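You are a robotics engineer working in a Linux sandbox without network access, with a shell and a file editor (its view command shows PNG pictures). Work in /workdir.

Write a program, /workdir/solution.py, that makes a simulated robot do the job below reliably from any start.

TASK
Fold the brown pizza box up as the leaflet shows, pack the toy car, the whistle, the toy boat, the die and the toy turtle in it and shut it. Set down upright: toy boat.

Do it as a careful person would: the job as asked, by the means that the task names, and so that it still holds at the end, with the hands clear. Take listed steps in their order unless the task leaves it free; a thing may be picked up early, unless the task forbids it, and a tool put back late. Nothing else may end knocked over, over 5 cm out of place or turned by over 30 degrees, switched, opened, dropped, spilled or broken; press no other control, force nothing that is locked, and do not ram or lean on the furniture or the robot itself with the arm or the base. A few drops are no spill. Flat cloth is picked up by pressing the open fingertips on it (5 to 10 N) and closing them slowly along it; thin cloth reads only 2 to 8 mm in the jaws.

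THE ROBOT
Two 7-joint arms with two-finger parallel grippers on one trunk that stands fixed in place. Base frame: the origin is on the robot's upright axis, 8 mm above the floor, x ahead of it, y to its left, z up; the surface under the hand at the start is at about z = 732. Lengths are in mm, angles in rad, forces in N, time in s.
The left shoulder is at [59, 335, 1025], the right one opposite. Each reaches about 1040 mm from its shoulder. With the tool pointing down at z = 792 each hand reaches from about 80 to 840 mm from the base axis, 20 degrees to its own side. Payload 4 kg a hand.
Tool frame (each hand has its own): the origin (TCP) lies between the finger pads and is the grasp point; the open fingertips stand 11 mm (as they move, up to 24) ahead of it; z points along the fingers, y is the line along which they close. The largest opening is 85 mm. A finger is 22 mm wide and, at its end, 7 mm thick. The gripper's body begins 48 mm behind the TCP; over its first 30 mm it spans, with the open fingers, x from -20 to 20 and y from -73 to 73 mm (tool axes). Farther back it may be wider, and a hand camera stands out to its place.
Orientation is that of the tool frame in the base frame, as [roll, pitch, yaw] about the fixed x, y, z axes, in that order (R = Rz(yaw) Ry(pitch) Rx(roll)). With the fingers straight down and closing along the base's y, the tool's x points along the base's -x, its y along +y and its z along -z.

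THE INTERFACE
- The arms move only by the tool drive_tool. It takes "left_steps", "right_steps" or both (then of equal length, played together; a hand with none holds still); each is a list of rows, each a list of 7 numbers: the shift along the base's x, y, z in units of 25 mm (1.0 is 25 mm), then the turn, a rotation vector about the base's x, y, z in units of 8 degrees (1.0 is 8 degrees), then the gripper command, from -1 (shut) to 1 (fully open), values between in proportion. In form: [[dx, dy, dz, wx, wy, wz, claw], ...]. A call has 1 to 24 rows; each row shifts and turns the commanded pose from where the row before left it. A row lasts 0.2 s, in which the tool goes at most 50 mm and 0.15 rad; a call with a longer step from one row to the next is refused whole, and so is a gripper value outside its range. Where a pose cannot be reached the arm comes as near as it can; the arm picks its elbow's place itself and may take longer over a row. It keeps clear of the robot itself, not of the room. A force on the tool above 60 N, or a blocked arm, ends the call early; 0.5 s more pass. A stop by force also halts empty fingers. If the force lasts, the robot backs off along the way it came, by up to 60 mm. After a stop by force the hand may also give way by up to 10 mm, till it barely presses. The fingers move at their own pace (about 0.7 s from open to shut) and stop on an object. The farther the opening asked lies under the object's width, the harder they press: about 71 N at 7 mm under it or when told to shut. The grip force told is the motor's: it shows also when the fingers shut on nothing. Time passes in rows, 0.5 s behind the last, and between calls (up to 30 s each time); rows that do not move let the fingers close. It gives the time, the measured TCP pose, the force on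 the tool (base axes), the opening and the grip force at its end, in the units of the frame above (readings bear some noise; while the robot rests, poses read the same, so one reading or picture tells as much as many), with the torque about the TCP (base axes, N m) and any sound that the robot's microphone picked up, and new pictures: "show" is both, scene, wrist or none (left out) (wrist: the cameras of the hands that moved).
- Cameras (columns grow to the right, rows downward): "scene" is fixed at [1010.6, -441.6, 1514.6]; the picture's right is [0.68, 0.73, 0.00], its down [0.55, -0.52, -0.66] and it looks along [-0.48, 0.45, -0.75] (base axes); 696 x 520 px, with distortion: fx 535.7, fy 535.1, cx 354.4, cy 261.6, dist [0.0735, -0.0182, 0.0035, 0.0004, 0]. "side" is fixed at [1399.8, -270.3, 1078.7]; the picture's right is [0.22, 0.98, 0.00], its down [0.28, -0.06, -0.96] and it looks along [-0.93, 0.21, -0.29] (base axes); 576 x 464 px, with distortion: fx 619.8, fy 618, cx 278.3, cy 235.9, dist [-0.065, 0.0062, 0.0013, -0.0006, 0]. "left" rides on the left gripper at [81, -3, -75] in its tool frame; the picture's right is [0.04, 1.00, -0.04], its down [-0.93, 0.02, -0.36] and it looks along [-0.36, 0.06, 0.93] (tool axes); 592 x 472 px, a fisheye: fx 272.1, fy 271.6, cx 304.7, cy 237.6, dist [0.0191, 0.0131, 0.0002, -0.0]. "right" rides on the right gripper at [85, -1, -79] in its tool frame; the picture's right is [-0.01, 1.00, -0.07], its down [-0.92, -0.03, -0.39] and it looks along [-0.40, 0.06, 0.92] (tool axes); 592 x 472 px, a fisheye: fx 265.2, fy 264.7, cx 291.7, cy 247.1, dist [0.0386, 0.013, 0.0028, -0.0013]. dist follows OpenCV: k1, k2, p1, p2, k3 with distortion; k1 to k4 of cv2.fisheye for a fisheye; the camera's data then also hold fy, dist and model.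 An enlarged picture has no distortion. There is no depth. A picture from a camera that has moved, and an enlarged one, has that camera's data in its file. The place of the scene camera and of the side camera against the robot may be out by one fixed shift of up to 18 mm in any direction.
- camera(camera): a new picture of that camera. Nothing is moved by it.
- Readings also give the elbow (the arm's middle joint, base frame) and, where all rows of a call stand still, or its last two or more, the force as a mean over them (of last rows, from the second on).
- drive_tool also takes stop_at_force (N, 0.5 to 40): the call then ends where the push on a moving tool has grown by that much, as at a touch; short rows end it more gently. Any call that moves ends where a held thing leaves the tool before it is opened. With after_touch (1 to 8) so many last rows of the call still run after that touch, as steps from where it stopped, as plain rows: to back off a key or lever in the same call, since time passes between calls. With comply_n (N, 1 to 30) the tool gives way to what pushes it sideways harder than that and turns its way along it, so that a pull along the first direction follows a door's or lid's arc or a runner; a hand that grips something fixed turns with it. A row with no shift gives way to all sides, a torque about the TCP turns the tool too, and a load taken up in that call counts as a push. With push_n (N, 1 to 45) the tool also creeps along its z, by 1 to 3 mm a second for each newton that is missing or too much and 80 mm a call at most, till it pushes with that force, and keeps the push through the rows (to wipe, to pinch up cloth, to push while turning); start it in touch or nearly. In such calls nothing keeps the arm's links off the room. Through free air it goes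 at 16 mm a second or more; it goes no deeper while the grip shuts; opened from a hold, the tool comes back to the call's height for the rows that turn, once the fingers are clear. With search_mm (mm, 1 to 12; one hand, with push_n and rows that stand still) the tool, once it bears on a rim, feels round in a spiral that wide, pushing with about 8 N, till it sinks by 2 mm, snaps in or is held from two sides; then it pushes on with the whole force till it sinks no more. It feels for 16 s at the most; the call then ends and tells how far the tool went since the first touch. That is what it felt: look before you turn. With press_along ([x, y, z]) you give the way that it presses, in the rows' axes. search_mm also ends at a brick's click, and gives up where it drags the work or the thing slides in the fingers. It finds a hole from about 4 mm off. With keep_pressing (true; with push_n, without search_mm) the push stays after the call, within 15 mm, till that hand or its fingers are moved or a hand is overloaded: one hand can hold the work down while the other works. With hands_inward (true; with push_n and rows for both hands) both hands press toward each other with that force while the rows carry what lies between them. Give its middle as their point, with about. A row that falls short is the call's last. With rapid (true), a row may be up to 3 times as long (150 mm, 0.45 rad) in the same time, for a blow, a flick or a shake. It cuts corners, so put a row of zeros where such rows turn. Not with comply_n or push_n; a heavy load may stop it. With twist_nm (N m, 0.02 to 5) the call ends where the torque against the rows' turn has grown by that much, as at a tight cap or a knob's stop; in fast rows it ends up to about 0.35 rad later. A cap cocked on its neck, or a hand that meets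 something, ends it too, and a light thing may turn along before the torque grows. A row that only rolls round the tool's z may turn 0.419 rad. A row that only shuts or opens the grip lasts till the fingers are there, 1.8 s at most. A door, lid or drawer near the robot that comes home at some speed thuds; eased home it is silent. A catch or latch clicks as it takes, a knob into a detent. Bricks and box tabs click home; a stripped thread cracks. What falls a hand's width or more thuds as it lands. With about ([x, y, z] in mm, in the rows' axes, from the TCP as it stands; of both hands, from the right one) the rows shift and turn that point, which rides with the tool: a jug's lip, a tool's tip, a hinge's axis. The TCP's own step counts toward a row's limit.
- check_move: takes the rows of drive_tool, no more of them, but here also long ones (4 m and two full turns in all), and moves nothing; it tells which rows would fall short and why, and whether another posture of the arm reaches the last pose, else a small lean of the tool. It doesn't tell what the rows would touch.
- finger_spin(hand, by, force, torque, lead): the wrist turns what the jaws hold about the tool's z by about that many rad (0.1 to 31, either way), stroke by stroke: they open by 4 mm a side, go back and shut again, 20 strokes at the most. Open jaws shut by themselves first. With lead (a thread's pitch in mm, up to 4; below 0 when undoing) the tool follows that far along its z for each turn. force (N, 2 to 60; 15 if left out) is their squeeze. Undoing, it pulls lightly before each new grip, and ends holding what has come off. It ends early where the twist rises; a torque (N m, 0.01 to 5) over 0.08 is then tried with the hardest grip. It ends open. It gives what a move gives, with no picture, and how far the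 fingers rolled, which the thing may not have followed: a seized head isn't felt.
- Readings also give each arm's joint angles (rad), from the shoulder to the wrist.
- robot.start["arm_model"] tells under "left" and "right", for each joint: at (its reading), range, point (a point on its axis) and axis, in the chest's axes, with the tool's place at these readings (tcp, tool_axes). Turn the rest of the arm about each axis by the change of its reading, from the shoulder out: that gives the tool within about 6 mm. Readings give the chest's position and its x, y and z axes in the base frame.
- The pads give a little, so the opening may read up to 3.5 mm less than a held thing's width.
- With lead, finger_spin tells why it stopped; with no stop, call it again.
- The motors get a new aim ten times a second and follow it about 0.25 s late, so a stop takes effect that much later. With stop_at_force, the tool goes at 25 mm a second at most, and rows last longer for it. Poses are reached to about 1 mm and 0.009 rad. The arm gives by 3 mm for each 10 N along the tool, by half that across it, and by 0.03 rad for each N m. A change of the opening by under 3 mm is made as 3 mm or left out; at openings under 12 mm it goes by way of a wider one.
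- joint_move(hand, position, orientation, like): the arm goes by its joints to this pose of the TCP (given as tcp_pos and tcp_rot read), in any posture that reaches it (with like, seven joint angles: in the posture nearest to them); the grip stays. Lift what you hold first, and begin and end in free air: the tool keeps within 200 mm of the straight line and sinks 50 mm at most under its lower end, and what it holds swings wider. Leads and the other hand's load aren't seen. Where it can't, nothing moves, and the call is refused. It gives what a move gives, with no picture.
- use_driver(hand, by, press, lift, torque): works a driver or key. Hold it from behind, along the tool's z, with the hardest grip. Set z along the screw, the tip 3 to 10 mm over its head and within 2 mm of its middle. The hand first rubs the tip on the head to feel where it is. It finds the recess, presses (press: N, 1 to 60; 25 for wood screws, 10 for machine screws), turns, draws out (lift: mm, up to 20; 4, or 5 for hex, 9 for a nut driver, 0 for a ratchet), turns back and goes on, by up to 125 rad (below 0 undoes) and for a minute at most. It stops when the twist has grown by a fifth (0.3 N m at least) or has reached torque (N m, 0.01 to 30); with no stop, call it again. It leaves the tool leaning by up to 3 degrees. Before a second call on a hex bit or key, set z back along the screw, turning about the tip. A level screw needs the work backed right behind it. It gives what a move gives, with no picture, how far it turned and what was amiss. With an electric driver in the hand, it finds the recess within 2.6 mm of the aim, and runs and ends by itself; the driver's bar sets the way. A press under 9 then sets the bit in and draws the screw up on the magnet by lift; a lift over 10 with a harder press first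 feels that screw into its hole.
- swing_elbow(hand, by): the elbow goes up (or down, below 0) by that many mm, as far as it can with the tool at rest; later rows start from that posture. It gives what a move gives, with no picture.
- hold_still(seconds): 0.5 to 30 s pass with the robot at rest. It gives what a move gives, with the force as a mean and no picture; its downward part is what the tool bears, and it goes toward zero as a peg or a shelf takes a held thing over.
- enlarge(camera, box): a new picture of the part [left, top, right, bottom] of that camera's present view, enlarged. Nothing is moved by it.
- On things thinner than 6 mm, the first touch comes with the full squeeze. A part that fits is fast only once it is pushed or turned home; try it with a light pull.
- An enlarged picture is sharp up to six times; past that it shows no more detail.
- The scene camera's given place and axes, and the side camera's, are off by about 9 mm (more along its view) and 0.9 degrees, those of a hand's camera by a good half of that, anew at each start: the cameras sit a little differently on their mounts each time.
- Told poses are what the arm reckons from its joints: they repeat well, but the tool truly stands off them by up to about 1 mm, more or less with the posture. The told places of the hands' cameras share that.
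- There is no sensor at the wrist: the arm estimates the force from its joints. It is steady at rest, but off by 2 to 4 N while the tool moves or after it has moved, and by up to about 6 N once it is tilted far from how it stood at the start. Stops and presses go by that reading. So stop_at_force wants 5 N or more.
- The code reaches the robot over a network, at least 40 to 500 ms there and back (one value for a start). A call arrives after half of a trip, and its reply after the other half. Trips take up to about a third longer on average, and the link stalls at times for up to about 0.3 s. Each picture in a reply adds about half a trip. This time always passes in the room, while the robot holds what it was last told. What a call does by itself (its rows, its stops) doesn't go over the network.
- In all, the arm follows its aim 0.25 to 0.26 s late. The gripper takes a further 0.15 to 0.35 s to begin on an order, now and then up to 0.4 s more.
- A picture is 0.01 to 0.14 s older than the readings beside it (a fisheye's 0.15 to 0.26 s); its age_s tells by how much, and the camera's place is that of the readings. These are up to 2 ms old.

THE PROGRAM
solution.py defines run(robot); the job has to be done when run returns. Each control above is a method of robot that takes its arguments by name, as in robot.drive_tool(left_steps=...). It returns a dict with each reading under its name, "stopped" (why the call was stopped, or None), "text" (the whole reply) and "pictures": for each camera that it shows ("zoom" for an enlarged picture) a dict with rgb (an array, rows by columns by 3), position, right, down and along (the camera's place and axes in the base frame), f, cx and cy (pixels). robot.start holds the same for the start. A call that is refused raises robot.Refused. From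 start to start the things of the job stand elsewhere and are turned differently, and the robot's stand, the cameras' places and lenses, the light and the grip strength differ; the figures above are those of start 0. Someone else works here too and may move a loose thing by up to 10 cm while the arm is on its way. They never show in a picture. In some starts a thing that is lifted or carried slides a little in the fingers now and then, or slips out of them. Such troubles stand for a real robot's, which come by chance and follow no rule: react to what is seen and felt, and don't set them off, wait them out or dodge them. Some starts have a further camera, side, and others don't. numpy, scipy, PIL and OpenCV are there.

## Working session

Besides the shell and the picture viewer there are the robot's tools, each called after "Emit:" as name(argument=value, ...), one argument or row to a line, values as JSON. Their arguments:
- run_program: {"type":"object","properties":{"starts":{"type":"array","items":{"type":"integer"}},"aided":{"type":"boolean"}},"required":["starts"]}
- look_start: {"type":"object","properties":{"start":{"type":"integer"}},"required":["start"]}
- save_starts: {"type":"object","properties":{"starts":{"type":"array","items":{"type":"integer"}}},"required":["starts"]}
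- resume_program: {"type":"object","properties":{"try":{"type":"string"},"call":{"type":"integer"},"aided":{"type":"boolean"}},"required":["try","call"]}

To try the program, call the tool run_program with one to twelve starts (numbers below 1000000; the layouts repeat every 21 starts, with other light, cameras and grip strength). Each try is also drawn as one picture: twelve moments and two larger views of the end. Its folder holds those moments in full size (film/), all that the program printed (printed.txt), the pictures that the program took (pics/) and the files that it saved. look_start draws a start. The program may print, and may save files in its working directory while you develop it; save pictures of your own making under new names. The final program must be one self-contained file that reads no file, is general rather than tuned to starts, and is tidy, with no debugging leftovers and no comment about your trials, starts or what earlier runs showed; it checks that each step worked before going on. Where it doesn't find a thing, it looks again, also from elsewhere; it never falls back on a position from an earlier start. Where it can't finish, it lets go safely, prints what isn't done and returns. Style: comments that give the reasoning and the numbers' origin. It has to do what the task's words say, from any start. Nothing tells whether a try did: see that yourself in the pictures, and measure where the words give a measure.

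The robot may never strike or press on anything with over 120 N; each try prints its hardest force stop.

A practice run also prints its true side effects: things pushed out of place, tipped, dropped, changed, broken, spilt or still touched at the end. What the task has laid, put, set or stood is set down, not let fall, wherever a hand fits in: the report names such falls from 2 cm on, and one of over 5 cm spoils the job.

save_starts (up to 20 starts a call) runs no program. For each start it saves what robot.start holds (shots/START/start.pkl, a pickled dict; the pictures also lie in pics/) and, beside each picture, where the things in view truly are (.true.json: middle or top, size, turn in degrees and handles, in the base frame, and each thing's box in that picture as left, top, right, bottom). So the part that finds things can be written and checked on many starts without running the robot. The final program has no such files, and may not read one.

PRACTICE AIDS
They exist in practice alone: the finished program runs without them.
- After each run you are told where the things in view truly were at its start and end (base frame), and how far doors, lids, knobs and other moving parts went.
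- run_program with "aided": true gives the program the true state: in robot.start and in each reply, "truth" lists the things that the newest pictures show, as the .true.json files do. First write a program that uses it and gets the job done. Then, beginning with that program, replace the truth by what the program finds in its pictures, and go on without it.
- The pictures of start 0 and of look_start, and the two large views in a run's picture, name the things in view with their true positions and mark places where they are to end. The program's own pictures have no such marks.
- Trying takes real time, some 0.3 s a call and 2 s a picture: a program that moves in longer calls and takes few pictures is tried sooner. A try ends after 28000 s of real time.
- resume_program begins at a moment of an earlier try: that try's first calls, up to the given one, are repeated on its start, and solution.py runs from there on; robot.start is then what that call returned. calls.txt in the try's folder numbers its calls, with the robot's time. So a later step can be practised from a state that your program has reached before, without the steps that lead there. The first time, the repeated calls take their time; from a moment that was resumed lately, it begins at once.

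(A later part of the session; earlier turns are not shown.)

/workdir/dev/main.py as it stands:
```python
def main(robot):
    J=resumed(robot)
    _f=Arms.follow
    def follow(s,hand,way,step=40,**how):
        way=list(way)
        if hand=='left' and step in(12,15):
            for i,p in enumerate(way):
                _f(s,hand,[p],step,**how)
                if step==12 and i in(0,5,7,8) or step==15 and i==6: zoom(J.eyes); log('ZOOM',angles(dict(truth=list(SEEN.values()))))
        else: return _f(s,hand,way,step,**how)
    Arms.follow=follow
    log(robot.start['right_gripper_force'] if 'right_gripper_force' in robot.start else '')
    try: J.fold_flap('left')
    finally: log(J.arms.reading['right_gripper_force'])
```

```bash
cd /workdir; : > dev/main.py; ./mk.sh; wc dev/src/*.py; ls runs | tail -12; ls runs/059_start2015/pics | head -40; cat mk.sh; cat dev/ed.py
```

```text
    84    346   2496 dev/src/a_head.py
   151    979   6993 dev/src/b_box.py
   340   2119  17085 dev/src/c_arms.py
   496   3330  27007 dev/src/d_eyes.py
   999   6362  51452 dev/src/e_job.py
  2070  13136 105033 total
053_start1019
054_start1019
055_start1019
056_start1019
057_start1019
058_start2000
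058_start2010
058_start2011
058_start2013
058_start2014
058_start2015
059_start2015
245_right.json
245_right.png
249_zoom.json
249_zoom.png
250_left.json
250_left.png
251_right.json
251_right.png
270_zoom.json
270_zoom.png
274_zoom.json
274_zoom.png
280_zoom.json
280_zoom.png
283_zoom.json
283_zoom.png
285_zoom.json
285_zoom.png
291_zoom.json
291_zoom.png
#!/bin/bash
# mk.sh [-]: dev build = src + debug + main (stdin text with '-').  env: EYES=true uses the truth; STATE=runs/x/stateNNN.pkl embeds a resume state
[ "$1" = "-" ] && cat > dev/main.py
cat dev/src/*.py dev/debug.py dev/layouts_const.py > solution.py
[ "$EYES" = true ] && echo "Eyes=TrueEyes" >> solution.py
[ -n "$STATE" ] && python3 -c "import sys;f=sys.argv[1];print('STATE=',open(f,'rb').read());print('STATE_N=',int(f[-7:-4]))" $STATE >> solution.py
cat dev/main.py >> solution.py
"""tiny helper: sub(file, old, new); func(file, name, newtext) replaces a def (any indent)"""
import re
def P(f): return f if f.startswith('/') else '/workdir/dev/'+({'a':'src/a_head.py','b':'src/b_box.py','c':'src/c_arms.py','d':'src/d_eyes.py','e':'src/e_job.py'}.get(f,f))
def sub(f,old,new,n=1):
    s=open(P(f)).read(); assert s.count(old)==n,(s.count(old),old); open(P(f),'w').write(s.replace(old,new))
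def func(f,name,new):
    s=open(P(f)).read(); m=list(re.finditer(r'^( *)def '+name+r'\(.*\n(?:(?:\1 .*)?\n)*',s,re.M)); assert len(m)==1,(name,len(m)); m=m[0]
    tail=len(m.group(0))-len(m.group(0).rstrip('\n'))
    open(P(f),'w').write(s[:m.start()]+(new.strip('\n')+'\n'*tail if new.strip() else '')+s[m.end():])
```

```bash
cd /workdir; cat dev/src/e_job.py
```

```text
# ---------------------------------------------------------------------------------------
# The job. A step writes its route as a function of what is free to choose (mostly how the
# hand leans), and the arm model picks from the choices.

FINGER = 11   # half a finger's width: its narrow faces lie so far from the tool's axis

# The creases' angles once the front wall is locked.
LOCKED = {'front': 90, 'rim': 83, 'inner': 97} | dict.fromkeys(
    itertools.product(('side', 'front ear', 'back ear'), (1, -1)), 89.5)


class Job:
    def __init__(self, robot):
        self.arms = Arms(robot)
        self.eyes = Eyes(robot, self.arms)
        self.holds = {}   # for a hand that holds something: how, and the pose in which it took hold
        self.place = None   # where the box stands for the work on its lid
        self.pressed_home = False
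        self.troubles, self.again = (Failed, robot.Refused), False

    @property
    def box(self):
        return self.eyes.box

    def own_side(self, hand):
        """The sign of the box's x on this hand's side, and the way out there."""
        side = 1 if (self.box.x[1] > 0) == (hand == 'left') else -1
        return side, side * self.box.x

    def near(self):
        """The way along the box that leads towards the robot."""
        return -self.box.y * np.sign(self.box.y[0])

    def things(self, but=None):
        """What a hand keeps clear of. The table counts as 6 mm lower and the box's base not at
        all, since the fingers have to come near them."""
        table = self.box(0, 0, -56), np.eye(3), vec(2000, 2000, 50)
        toys = [toy.block() for name, toy in self.eyes.toys.items() if name != but]
        return Blocks([table] + self.box.blocks()[1:] + toys)

    def start(self, hand, route, *choices, crowded=False):
        """Go to the start of the best route among all combinations of the choices. Crowded means
        that the left arm will come over the box's middle while this one stays."""
        routes = itertools.starmap(route, itertools.product(*choices))
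        self.arms.left_needs = self.box.origin[1] - 180 if crowded else None
        return self.arms.prepare(hand, routes, self.things())

    def approach(self, go, *how, **more):
        """Go to a box that no hand holds, and go anew if it has been moved meanwhile."""
        for _ in range(4):
            was, legs = self.box, go(*how, **more)
            self.eyes.look()
            if was.shift_to(self.box) < 5:
                return legs
        raise Failed('the box does not stay where it is')

    def hover(self, hand, tip, cameras):
        """Wait at a place with the fingers shut and down, or leaned as far as the reach wants."""
        home = unit((self.arms.chains[hand].shoulder - tip) * (1, 1, 0))
        self.start(hand, lambda lean, camera: [[(tip, leaned(upright(camera), home, lean), 0)]],
                   (0, 12, 24, 36, 48), cameras)

    def stand_aside(self, hand):
        side, out = self.own_side(hand)
        self.hover(hand, self.box(side * 165, 0, 130) + 40 * self.near(), [out])

    def park(self, hand, farther=0):
        """Leave the table to the other hand. The left one waits above the leaflet's top."""
        if hand == 'left':
            self.hover(hand, vec(400, self.box.origin[1] + 360 + farther, self.box.origin[2] + 320), [Y, X])
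        else:
            self.hover(hand, vec(450, self.box.origin[1] - 330, self.box.origin[2] + 250), [-Y, X])

    def draw_back(self, hand, opening=None):
        """Open the fingers if asked, then draw them straight back."""
        if opening:
            self.arms.grip(hand, opening)
        self.arms.shift(hand, -70 * self.arms.pose(hand)[1][:, 2], step=20)

    def let_go(self, hand):
        """End a hold. A press is undone the way it was made, or the pads drag the box along. What
        has been lifted is first set down, as level and as low as it was taken."""
        if hand not in self.holds:
            return
        (how, taken), (tip, axes, opening) = self.holds.pop(hand), self.arms.pose(hand)
        if 'press' in how:
            self.arms.follow(hand, [taken, shifted(taken, 5 * Z)], step=12)
            return self.draw_back(hand)
        if tip[2] > taken[0][2] + 3 and self.arms.opening(hand) > 1:
            level = turn(Z, tilt_and_yaw(axes)[1] - tilt_and_yaw(taken[1])[1]) @ taken[1]
            self.arms.follow(hand, [(vec(*tip[:2], taken[0][2]), level, opening)], 5, carrying=True, stop_at_force=12)
        self.draw_back(hand, self.arms.opening(hand) + 12)

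    def pinch(self, hand, thinnest, thickest, what):
        """Shut the fingers and see that something of the right thickness is between them."""
        if not thinnest < self.arms.grip(hand, 0) < thickest:
            raise Failed(f'the {hand} hand did not get hold of {what}')

    def clear_hands(self):
        """Get both hands out of whatever they were at, the one that holds the box last."""
        arms = self.arms
        if not arms.leaflet:
            return
        for hand in sorted(HANDS, key=lambda either: either in self.holds):
            if hand in self.holds:
                self.let_go(hand)
            elif self.things().distance(arms.tip(hand)[None])[0] < 45:
                pinching = arms.opening(hand) > arms.pose(hand)[2] + 1
                self.draw_back(hand, min(85, arms.opening(hand) + 16) if pinching else None)
        for hand in sorted(HANDS, key=lambda either: -arms.tip(either)[2]):
            self.park(hand)

    def repeat(self, done, step, *how):
        """Do a step till it is seen to be done. After a miss the hands get out of the way, which
        also gives a second look from elsewhere before the step is tried again."""
        for self.again in [False] + 4 * [True]:
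            try:
                if self.again:
                    self.clear_hands()
                    if done():
                        return
                step(*how)
                if done():
                    return
                raise Failed('it did not come out right')
            except self.troubles as trouble:
                why = str(trouble)
                log('RETRY', step.__name__, how, why, trace(trouble))  #DEV
        raise Failed(why)

    def fold(self, name, usual, least, step, *how):
        """Repeat a step till a crease, left alone, rests at the least angle or more. After two
        looks and a second go, the 5 degrees by which the measure may be off are let pass."""
        limits = itertools.chain([least, least], itertools.repeat(least - 5))

        def done():
            self.eyes.look({name: usual})
            return self.box.folds[name] >= next(limits)

        self.repeat(done, step, *how)

    # --- Finding the work ---------------------------------------------------------------

    def survey(self):
        """Find blank, leaflet and toys, and learn how the cameras sit on their mounts: a hand
        turned half round sees the blank off by as much the other way."""
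        arms, eyes = self.arms, self.eyes
        if self.again and not arms.leaflet:
            arms.shift('right', vec(0, -60, 40))
        eyes.first_look()
        arms.leaflet = Blocks([eyes.leaflet])
        for hand in HANDS:
            arms.shift(hand, Z * max(0, self.box.origin[2] + 320 - arms.tip(hand)[2]))
        self.park('left')
        eyes.keep_view('scene')
        side, out = self.own_side('right')
        for way in (-1, 1):
            self.hover('right', self.box(-way * side * 55, 20, 190) + way * 40 * self.near(), [way * out])
            eyes.keep_view('right')
        eyes.calibrate()
        self.hover('right', self.box(0, 0, 26), [out])
        if not arms.shift('right', -44 * Z, 4, stop_at_force=6):
            raise Failed('the table is not where the pictures show it')
        table = arms.tip('right')[2] - CARD
        self.draw_back('right')
        self.stand_aside('right')
        arms.leaflet = Blocks([eyes.leaflet])
        self.hover('left', self.box(-side * 50, 0, 190) + 50 * self.near(), [-out])
        eyes.keep_view('left')
        eyes.calibrate(table)
        arms.leaflet = Blocks([eyes.leaflet])

    def look_down(self, x=0):
        self.park('left')
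        self.hover('right', self.box.origin + (x, 45, 230), [-Y, X])

    def missing(self, names):
        """Look for toys, if need be also from above the box and beyond its ends. Gives those that
        do not show."""
        missing = self.eyes.find_toys(names)
        for x in (0, 150, -150):
            if missing:
                self.look_down(x)
                missing = self.eyes.find_toys(missing)
        for name in missing:
            self.eyes.toys.pop(name, None)
        return missing

    def find_toy(self, name):
        if self.missing([name]):
            raise Failed(f'the {name} is not to be seen')

    def find_work(self):
        self.repeat(lambda: self.eyes.calibrated, self.survey)
        for name in TOYS:
            if name not in self.eyes.toys:
                self.find_toy(name)

    # --- Sides and ears -----------------------------------------------------------------

    def press_base(self, hand, how):
        """Pin the base to the table with the shut fingers, leaning out of the other hand's way.

        The arm is a spring of about 1.7 N/mm, so the depth asked for sets the force: 28 N near
        the middle against the push on a side's edge, 16 N farther out for the ears. Pressed down,
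        the arm also pushes away from the robot, by a quarter of that.
        """
        if self.holds.get(hand, [None])[0] == how:
            return
        for either in HANDS:
            self.let_go(either)
        self.stand_aside(OTHER[hand])
        x, depth = {'firm press': (15, 16), 'light press': (45, 8)}[how]

        def route(lean):
            box, (side, out) = self.box, self.own_side(hand)
            axes = leaned(leaned(upright(out), out, 25), self.near(), lean)
            return [[(box(side * x, 0, z), axes, 0) for z in (70, 12)],
                    [(box(side * x, 0, 6 - depth) - X * depth / 4, axes, 0)]]

        down, press = self.approach(self.start, hand, route, (0, 10, 20))
        self.arms.follow(hand, down[1:])
        self.holds[hand] = how, shifted(down[1], -5 * Z)
        self.arms.follow(hand, [shifted(down[1], -5 * Z)] + press, step=6)
        if self.arms.force(hand)[2] < depth / 2:
            raise Failed(f'the {hand} hand does not bear on the base')
        was = self.box
        self.eyes.look()
        if was.shift_to(self.box) > 20:
            raise Failed('the box has moved')

    def hold_side(self, hand, y, then):
        """Take hold of a standing side, with the camera away from the front wall. The function
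        then makes the box's further way from the pose of that hold; this way is returned."""
        for either in HANDS:
            self.let_go(either)
        self.stand_aside(OTHER[hand])

        def route(lean):
            box, (side, _) = self.box, self.own_side(hand)
            grip = box(side * HALF, y, 14), leaned(upright(box.y), box.y, lean), 36
            return [[shifted(grip, 56 * Z + 2 * side * box.x)], [grip], then(grip)]

        leans = (10, 18, 0, -8) if self.box.y[0] < 0 else (0, -8, -16)
        _, down, way = self.approach(self.start, hand, route, leans)
        self.arms.follow(hand, down, step=15)
        self.pinch(hand, 1, 6, 'the side')
        self.holds[hand] = 'side', down[0]
        return way

    def carried(self, pose, origin, yaw, pitch=0, pivot=0):
        """The pose of a hand that holds the box, once it has taken the box to that place and
        raised the lid's end by the pitch, about the line y = pivot."""
        goal = Box(origin, yaw)
        tip, axes = goal(*self.box.local(pose[0])), goal.axes @ self.box.axes.T @ pose[1]
        tilt, middle = turn(goal.x, pitch), goal(0, pivot, 0)
        return middle + tilt @ (tip - middle), tilt @ axes, 0

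    def places_beside(self, hand, box):
        """Where along a flat side the upright hand reaches, with no toy under its fingers."""
        side, _ = self.own_side(hand)
        toys = Blocks([self.eyes.leaflet] + [toy.block() for toy in self.eyes.toys.values()])
        places = []
        for y in (0, 20, -20, 40, -40):
            fingers = np.array([box(side * (SIDE_EDGE + x), y + along, 5)
                                for x in (5, 16, 27, 34) for along in (-28, -14, 0, 14, 28)])
            wrist = box(side * (SIDE_EDGE + 5), y, 333)
            if toys.distance(fingers).min() > 5 and np.linalg.norm(
                    wrist - self.arms.chains[hand].shoulder) < 715:
                places.append(y)
        return places

    def make_room(self):
        """Slide the blank by its right side, if a toy lies too close to the left one or the far
        ears are a long reach. It goes no farther right than where that side lay, and so stays on
        the table."""
        box = self.box
        toys = np.array([toy.foot for toy in self.eyes.toys.values()])
        room = np.minimum(32, Blocks(box.blocks()).distance(toys) - 1)

        # Where the wrists will be for the ears and the front wall, and how far they reach with ease.
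        wrists = [('left', 110, 110, 345, 760), ('left', 110, -110, 345, 760), ('right', 110, 110, 345, 700),
                  ('right', 110, -110, 345, 700), ('right', 335, -85, 250, 715)]

        def slid(move, part=1):
            return Box(box.origin + move * (part, part, 0), box.yaw + move[2] * part, box.folds)

        def cost(move):
            reaches = [np.linalg.norm(slid(move)(self.own_side(hand)[0] * x, y, z) - self.arms.chains[hand].shoulder)
                       - easy for hand, x, y, z, easy in wrists]
            return 3 * np.maximum(0, reaches).sum() + np.linalg.norm(move * (1, 2, 2)) + 30 * move.any()

        moves = itertools.product(range(-100, 26, 25), (0, -12, -24, -36), range(-32, 33, 8))
        for move in sorted(map(np.array, moves), key=cost):
            way = [slid(move, part) for part in (0.2, 0.4, 0.6, 0.8, 1)]
            if all(self.places_beside('left', there) for there in way[-2:]) and all(
                    (Blocks(there.blocks()).distance(toys) > room).all() for there in way):
                break
        else:
            raise Failed('there is no room beside the left side')
        log('   plan room', move, 'score 20 cpu 0')  #DEV
        if move.any():
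            slide = self.hold_side('right', 0, lambda grip: [self.carried(grip, at.origin, at.yaw) for at in way])
            self.arms.follow('right', slide, step=12, carrying=True)
            self.eyes.box = way[-1]
            self.let_go('right')

    def fold_side(self, hand, top):
        """Raise a flat side from the table and bend it over to the top angle.

        No finger fits under card that lies flat. So the narrow faces of both open fingers are
        pressed on its cut edge, 13 mm deep (about 20 N), and one of them rises with the edge by
        friction. 7 mm up, the other one slips under it, and from there on nothing can slide off.
< truncated lines 314-713 >
...and)[0]), 94, 88, self.pinch_wing, hand)

    def fold_lid(self):
        self.fold('flap', 62, 48, self.fold_flap, 'left')
        for hand in HANDS:
            self.fold(('wing', self.own_side(hand)[0]), 58, 44, self.twist_wing, hand)
            self.square_wing(hand)
        self.let_go('left')

    # --- Packing ------------------------------------------------------------------------

    def grasps(self, hand, toy):
        """Routes that take a toy, each with how awkward it is, the least first. The hand leans
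        about the line it closes along, so the pads stay flat on the toy. Where that does not bring
        it within reach, the toy is taken askew, by its ends, or with a little lean to the side. A
        hold with which it cannot be set down in the box counts as 40 degrees more of lean."""
        home = unit((self.arms.chains[hand].shoulder - toy.foot) * (1, 1, 0))
        things = self.things(toy.name)
        # Unless the pads lie on the middle of the whistle's round barrel, they squeeze it out.
        middle = toy.foot - 9 * (toy.name == 'whistle') * turn(Z, toy.yaw)[:, 0]
        choices = itertools.product((0, 10, -10, 20, -20, 28, -28, 36, -36, 44, -44), (0, 20, -20),
                                    (1, 0), (0, 7, 14), (0, 1), (1, -1))
        for cost, lean, skew, across, sideways, indirect, camera in sorted(
                (abs(c[0]) + abs(c[1]) + 2 * (toy.size[c[2]] - toy.size[1]) + 3 * c[3] + 40 * c[4], *c)
                for c in choices):
            closing = turn(Z, toy.yaw + skew)[:, across]
            closing = closing * np.sign(closing @ home)
            along = np.cross(Z, closing)
            axes = leaned(leaned(upright(camera * along), along, lean), closing, sideways)
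            width = toy.size[across]
            height = 3 + FINGER * abs(axes[2, 0]) + (width / 2 + 14) * abs(axes[2, 1])
            tip = (middle if across else toy.foot) + height * Z + 9 * axes[:, 2] * (1, 1, 0)
            grip = tip, axes, width + 18 + abs(skew) / 3
            above = shifted(grip, 35 * Z - 35 * axes[:, 2])
            if self.arms.fits(hand, [above, grip], things) and (
                    indirect or any(self.settings(hand, toy.gripped(axes), opened(grip, width), self.places))):
                yield cost, [[above], [shifted(grip, -18 * axes[:, 2]), grip],
                             [opened(pose, width) for pose in (shifted(grip, 12 * Z), above)]]

    def places(self, toy):
        """Free places for a toy in the box, as (foot, turn from how it stands now). Long toys go
        in the corners and the die between them. The corners lie 12 mm inside the wings and the
        back wall, and 15 mm behind the flap, which is bent inwards as it goes in."""
        box = self.box
        others = [(box.local(other.foot)[:2], other.half_extent(box.yaw))
                  for other in self.eyes.toys.values() if other.name != toy.name]
        spins = [wrapped(box.yaw + quarter - toy.yaw) for quarter in (0, 90, 180, 270)]
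        cells = ([(0, 0), (0, 1), (0, -1), (1, 0), (-1, 0), (0.5, 0), (-0.5, 0)] if toy.name == 'die'
                 else list(itertools.product((1, -1), (1, -1))))
        for reach, spin in itertools.product(((64, 61), (54, 61), (64, 53), (44, 61)), sorted(spins, key=abs)):
            half = toy.half_extent(box.yaw - spin)
            for cell in cells:
                place = vec(0, 7) + cell * (reach - half)
                if all((abs(place - at) - half - extent).max() > 5 for at, extent in others):
                    yield box(*place, CARD), spin

    def stopovers(self, toy):
        """Free places near the box, where a toy can be taken more upright. The table surely
        reaches from the box to the toy and to the leaflet."""
        others = Blocks(self.box.blocks() + [other.block() for other in self.eyes.toys.values()])
        for end, part in itertools.product((toy.foot, self.eyes.leaflet_foot), np.arange(0.3, 0.9, 0.05)):
            foot = self.box.origin + part * (end - self.box.origin)
            if others.distance(foot + np.outer((10, 60, 110), Z)).min() > 55:
                yield from ((foot, spin) for spin in (0, 45, -45))

    def settings(self, hand, toy, grip, places):
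        """Routes that set a held toy down at these places, as level as it stood on the table."""
        things = self.things(toy.name)
        for foot, spin in places(toy):
            about = turn(Z, spin)
            there = foot + 0.5 * Z + about @ (grip[0] - toy.foot), about @ grip[1], grip[2]
            free = opened(there, grip[2] + 9)
            if self.arms.fits(hand, [shifted(free, 62 * Z), free], things):
                yield [[shifted(there, 62 * Z)], [shifted(there, 12 * Z)], [there], [free, shifted(free, 62 * Z)]]

    def uncovering(self, name):
        """A yaw of the box at which its lid is out of a toy's way. One that does not show may lie under it."""
        if name not in self.eyes.toys:
            return 140 if self.place.yaw == 90 else 90
        for yaw in (90, 140, 45):
            x, y, _ = Box(self.place.origin, yaw).local(self.eyes.toys[name].foot)
            if y < HALF or abs(x) > WING + 33:
                break
        return yaw

    def take_toy(self, name):
        """Pick a toy up, with a last look from right above it. Gives the hand, and the toy as it stood."""
        arms = self.arms
        self.find_toy(name)
        for _ in range(3):
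            toy = self.eyes.toys[name]
            hand = min(HANDS[::-1], key=lambda either: next(self.grasps(either, toy), [np.inf])[0])
            self.park(OTHER[hand], 120 * (self.box.local(toy.foot)[1] > HALF))   # the lid makes a hand lean far out
            log('   plan grasp', name[-4:], hand, next(self.grasps(hand, toy), [np.inf])[0], 'score 20 cpu 0')  #DEV
            routes = (legs for _, legs in self.grasps(hand, toy))
            _, down, up = arms.prepare(hand, routes, self.things(name), touching=False)
            if self.eyes.find_toys([name]):
                raise Failed(f'the {name} is gone')
            if toy.shift_to(self.eyes.toys[name]) < 5:
                break
        if arms.follow(hand, down, step=15, stop_at_force=12):
            raise Failed(f'a finger has met something beside the {name}')
        self.pinch(hand, 8, 58, 'the ' + name)
        del self.eyes.toys[name]
        self.holds[hand] = name, (arms.tip(hand), arms.pose(hand)[1], arms.opening(hand))
        arms.follow(hand, up, step=20, carrying=True)
        return hand, toy.gripped(arms.pose(hand)[1])

    def pack_toy(self, name):
        self.stand_box(self.uncovering(name))
        arms, (hand, toy) = self.arms, self.take_toy(name)
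        grip = self.holds[hand][1]

        def carry(places):
            return arms.prepare(hand, self.settings(hand, toy, grip, places), self.things(),
                                touching=False, carrying=True)

        try:
            _, low, there, away = self.approach(carry, self.places)
        except NoWay:
            _, low, there, away = carry(self.stopovers)
        if arms.opening(hand) < 4:
            raise Failed(f'the {name} has slipped out')
        arms.follow(hand, low, step=20, carrying=True)
        arms.follow(hand, there, step=4, carrying=True)
        del self.holds[hand]
        arms.grip(hand, away[0][2])
        arms.follow(hand, away[1:], step=20)
        about = there[0][1] @ grip[1].T
        self.eyes.toys[name] = Toy(name, there[0][0] - about @ (grip[0] - toy.foot),
                                   toy.yaw + heading(about[:, 0]))

    def lies_right(self, toy):
        """Whether a toy is in the box, clear of where wings and flap go in, and the boat upright:
        its funnel is 24 mm up, and half that when it lies on its side."""
        reach = abs(self.box.local(toy.foot)[:2] - (0, 7)) + toy.half_extent(self.box.yaw)
        log('   packed', toy.name, reach)  #DEV
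        return (reach < (74, 72)).all() and (toy.name != 'toy boat' or self.eyes.funnel()[2] > 18)

    def unpacked(self, names):
        self.eyes.look()
        missing = self.missing(names)
        return [name for name in names if name in missing or not self.lies_right(self.eyes.toys[name])]

    def pack(self, name):
        self.repeat(lambda: not self.unpacked([name]), self.pack_toy, name)

    def check_packing(self):
        """Setting one toy down may have nudged another."""
        self.stand_box()
        self.look_down()
        for name in self.unpacked(TOYS):
            self.pack(name)

    # --- Shutting -----------------------------------------------------------------------

    def back_up(self, hand):
        """Stand the open fingers behind the back wall: the push on the flap would slide the box."""
        box = self.box

        def route(lean, camera):
            axes = leaned(upright(camera * box.y), box.y, lean)
            down = (self.own_side(hand)[0] * 110, 170, 110), (0, 150, 70), (0, 112, 20)
            return [[(box(*tip), axes, 70) for tip in down], [(box(0, 93, 20), axes, 70)]]

        down, against = self.start(hand, route, (15, 22), (1, -1))
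        self.arms.follow(hand, down[1:])
        self.arms.follow(hand, against, step=6)

    def tuck_lid(self):
        """Swing the lid over and tuck its flap in.

        The left hand holds the front wall by its end till the right one has the lid between a
        finger on its top and a finger on the flap: under one finger alone, the box shoots off.
        The flap rests some 20 degrees open and would land on the front wall, so that second
        finger bends it inwards while it goes in. Fingers draw back as they open, so they open
        only when the flap is well in, and no farther than frees it.
        """
        arms, hand = self.arms, 'right'
        if self.box.folds['back'] > 70:
            return self.press_lid()
        for either in HANDS if self.again else ():
            self.square_wing(either)
        self.let_go('left')
        self.stand_box()
        self.park(hand)
        self.hold_front('left', 52, (40, 34))
        self.eyes.look()
        box, (side, out) = self.box, self.own_side(hand)

        def on_lid(x, slope, reach, above=1.5):
            c, s = cos_sin(slope)
            return box(side * x, HALF - reach * c + above * s, 1.5 + WALL + reach * s + above * c)

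        def route(lean, camera):
            def spanning(slope, span):
                axes = coming_from(towards(np.cross(unit(span), box.x), out, 20), camera * out)
                return on_lid(10, slope, 92) + span / 2 - FINGER * camera * axes[:, 0], axes, np.linalg.norm(span)

            def astride(slope, flap, opening=None):
                c, s = cos_sin(flap)
                span = on_lid(0, slope, LID + 20 * c + 1.5 * s, 1.5 * c - 20 * s) - on_lid(0, slope, 92)
                return spanning(slope, unit(span) * opening if opening else span)

            def pressing(slope, opening):
                """The second finger stays 5 mm above the front wall."""
                rise = (box(0, 0, 50) - on_lid(0, slope, 92))[2]
                return spanning(slope, rise * Z - opening * box.y)

            pusher = leaned(upright(camera * out), out, lean)
            up = [(box(side * 70, HALF + 135 * c + 9, 1.5 + 135 * s - 20 * c), pusher, 0)
                  for c, s in map(cos_sin, np.linspace(28, 90, 7))]
            over = [(on_lid(70, slope, 92, 10), pusher, 0) for slope in np.linspace(80, 25, 7)]
            return [[shifted(up[0], 50 * out + 40 * Z), shifted(up[0], 40 * out)] + up + over[:3],
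                    over[3:] + [astride(30, 0, 1), astride(30, 0, 84), astride(30, 60, 84), astride(30, 74)],
                    [astride(slope, 74) for slope in (24, 18)],
                    [astride(18, flap) for flap in (80, 90, 100, 114)],
                    [astride(slope, 114) for slope in (15, 12, 10)] + [pressing(5, 58)],
                    [pressing(slope, 68) for slope in (3, 0, -1.5)]]

        def catches(way, step):
            """A lid that goes freely takes under 6 N."""
            return arms.follow(hand, way, step, stop_at_force=15)

        up, over, lower, *tuck = self.start(hand, route, (45, 35), (-1, 1), crowded=True)
        arms.follow(hand, up[1:], step=15)
        box.folds.update(back=90, lid=72)
        if not catches(over, 7):
            self.let_go('left')
            if not catches(lower, 6):
                self.back_up('left')
                self.pressed_home = not any(catches(way, 3) for way in tuck)
                arms.shift('left', 20 * box.y, step=10)
                arms.shift('left', 70 * Z + 30 * box.y)
            self.park('left')
        self.leave_lid()

    def press_lid(self):
        """Press a lid home that stands ajar."""
        self.hover('right', self.box(0, -40, 100), [self.own_side('right')[1]])
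        self.arms.shift('right', -59 * Z, 5, stop_at_force=15)
        self.pressed_home = self.box.local(self.arms.tip('right'))[2] < 48
        self.leave_lid()

    def leave_lid(self):
        """Only friction holds the lid against its crease, so that is given time to relax. The hand
        then slides off sideways: it would be caught by a lid that springs up under it."""
        if self.pressed_home:
            self.arms.wait(30)
        self.arms.shift('right', 10 * Z, step=2)
        self.arms.shift('right', 10 * Z + 170 * self.own_side('right')[1], step=15)
        self.park('right')

    def is_shut(self):
        """A lid whose flap has missed its way springs open, and shows the toys. Its last few
        degrees are better felt than seen."""
        if not self.box.folds['lid']:
            return False
        self.box.folds.update(back=50, lid=46)
        if len(self.eyes.find_toys(TOYS)) > 2:
            self.box.folds.update(back=87, lid=94, flap=85)
        self.eyes.look({'lid': self.box.folds['lid']})
        return self.pressed_home and self.box.folds['back'] + self.box.folds['lid'] > 174

    def shut(self):
        self.repeat(self.is_shut, self.tuck_lid)


def run(robot):
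    job = Job(robot)
    steps = [('finding the box and the toys', job.find_work),
             ('folding the sides up', job.fold_sides),
             ('folding the ears in', job.fold_ears),
             ('locking the front wall', job.fold_front),
             ('folding back wall, flap and wings', job.fold_lid),
             *((f'packing the {name}', job.pack, name) for name in TOYS),
             ('checking what is packed', job.check_packing),
             ('shutting the lid', job.shut)]
    for number, (_, step, *how) in enumerate(steps):
        if number < FIRST: continue  #DEV
        try:
            step(*how)
        except job.troubles as trouble:
            print(f'Stopped, as {trouble}. Not done:', '; '.join(what for what, *_ in steps[number:]))
            with contextlib.suppress(*job.troubles):
                job.clear_hands()
            return
```

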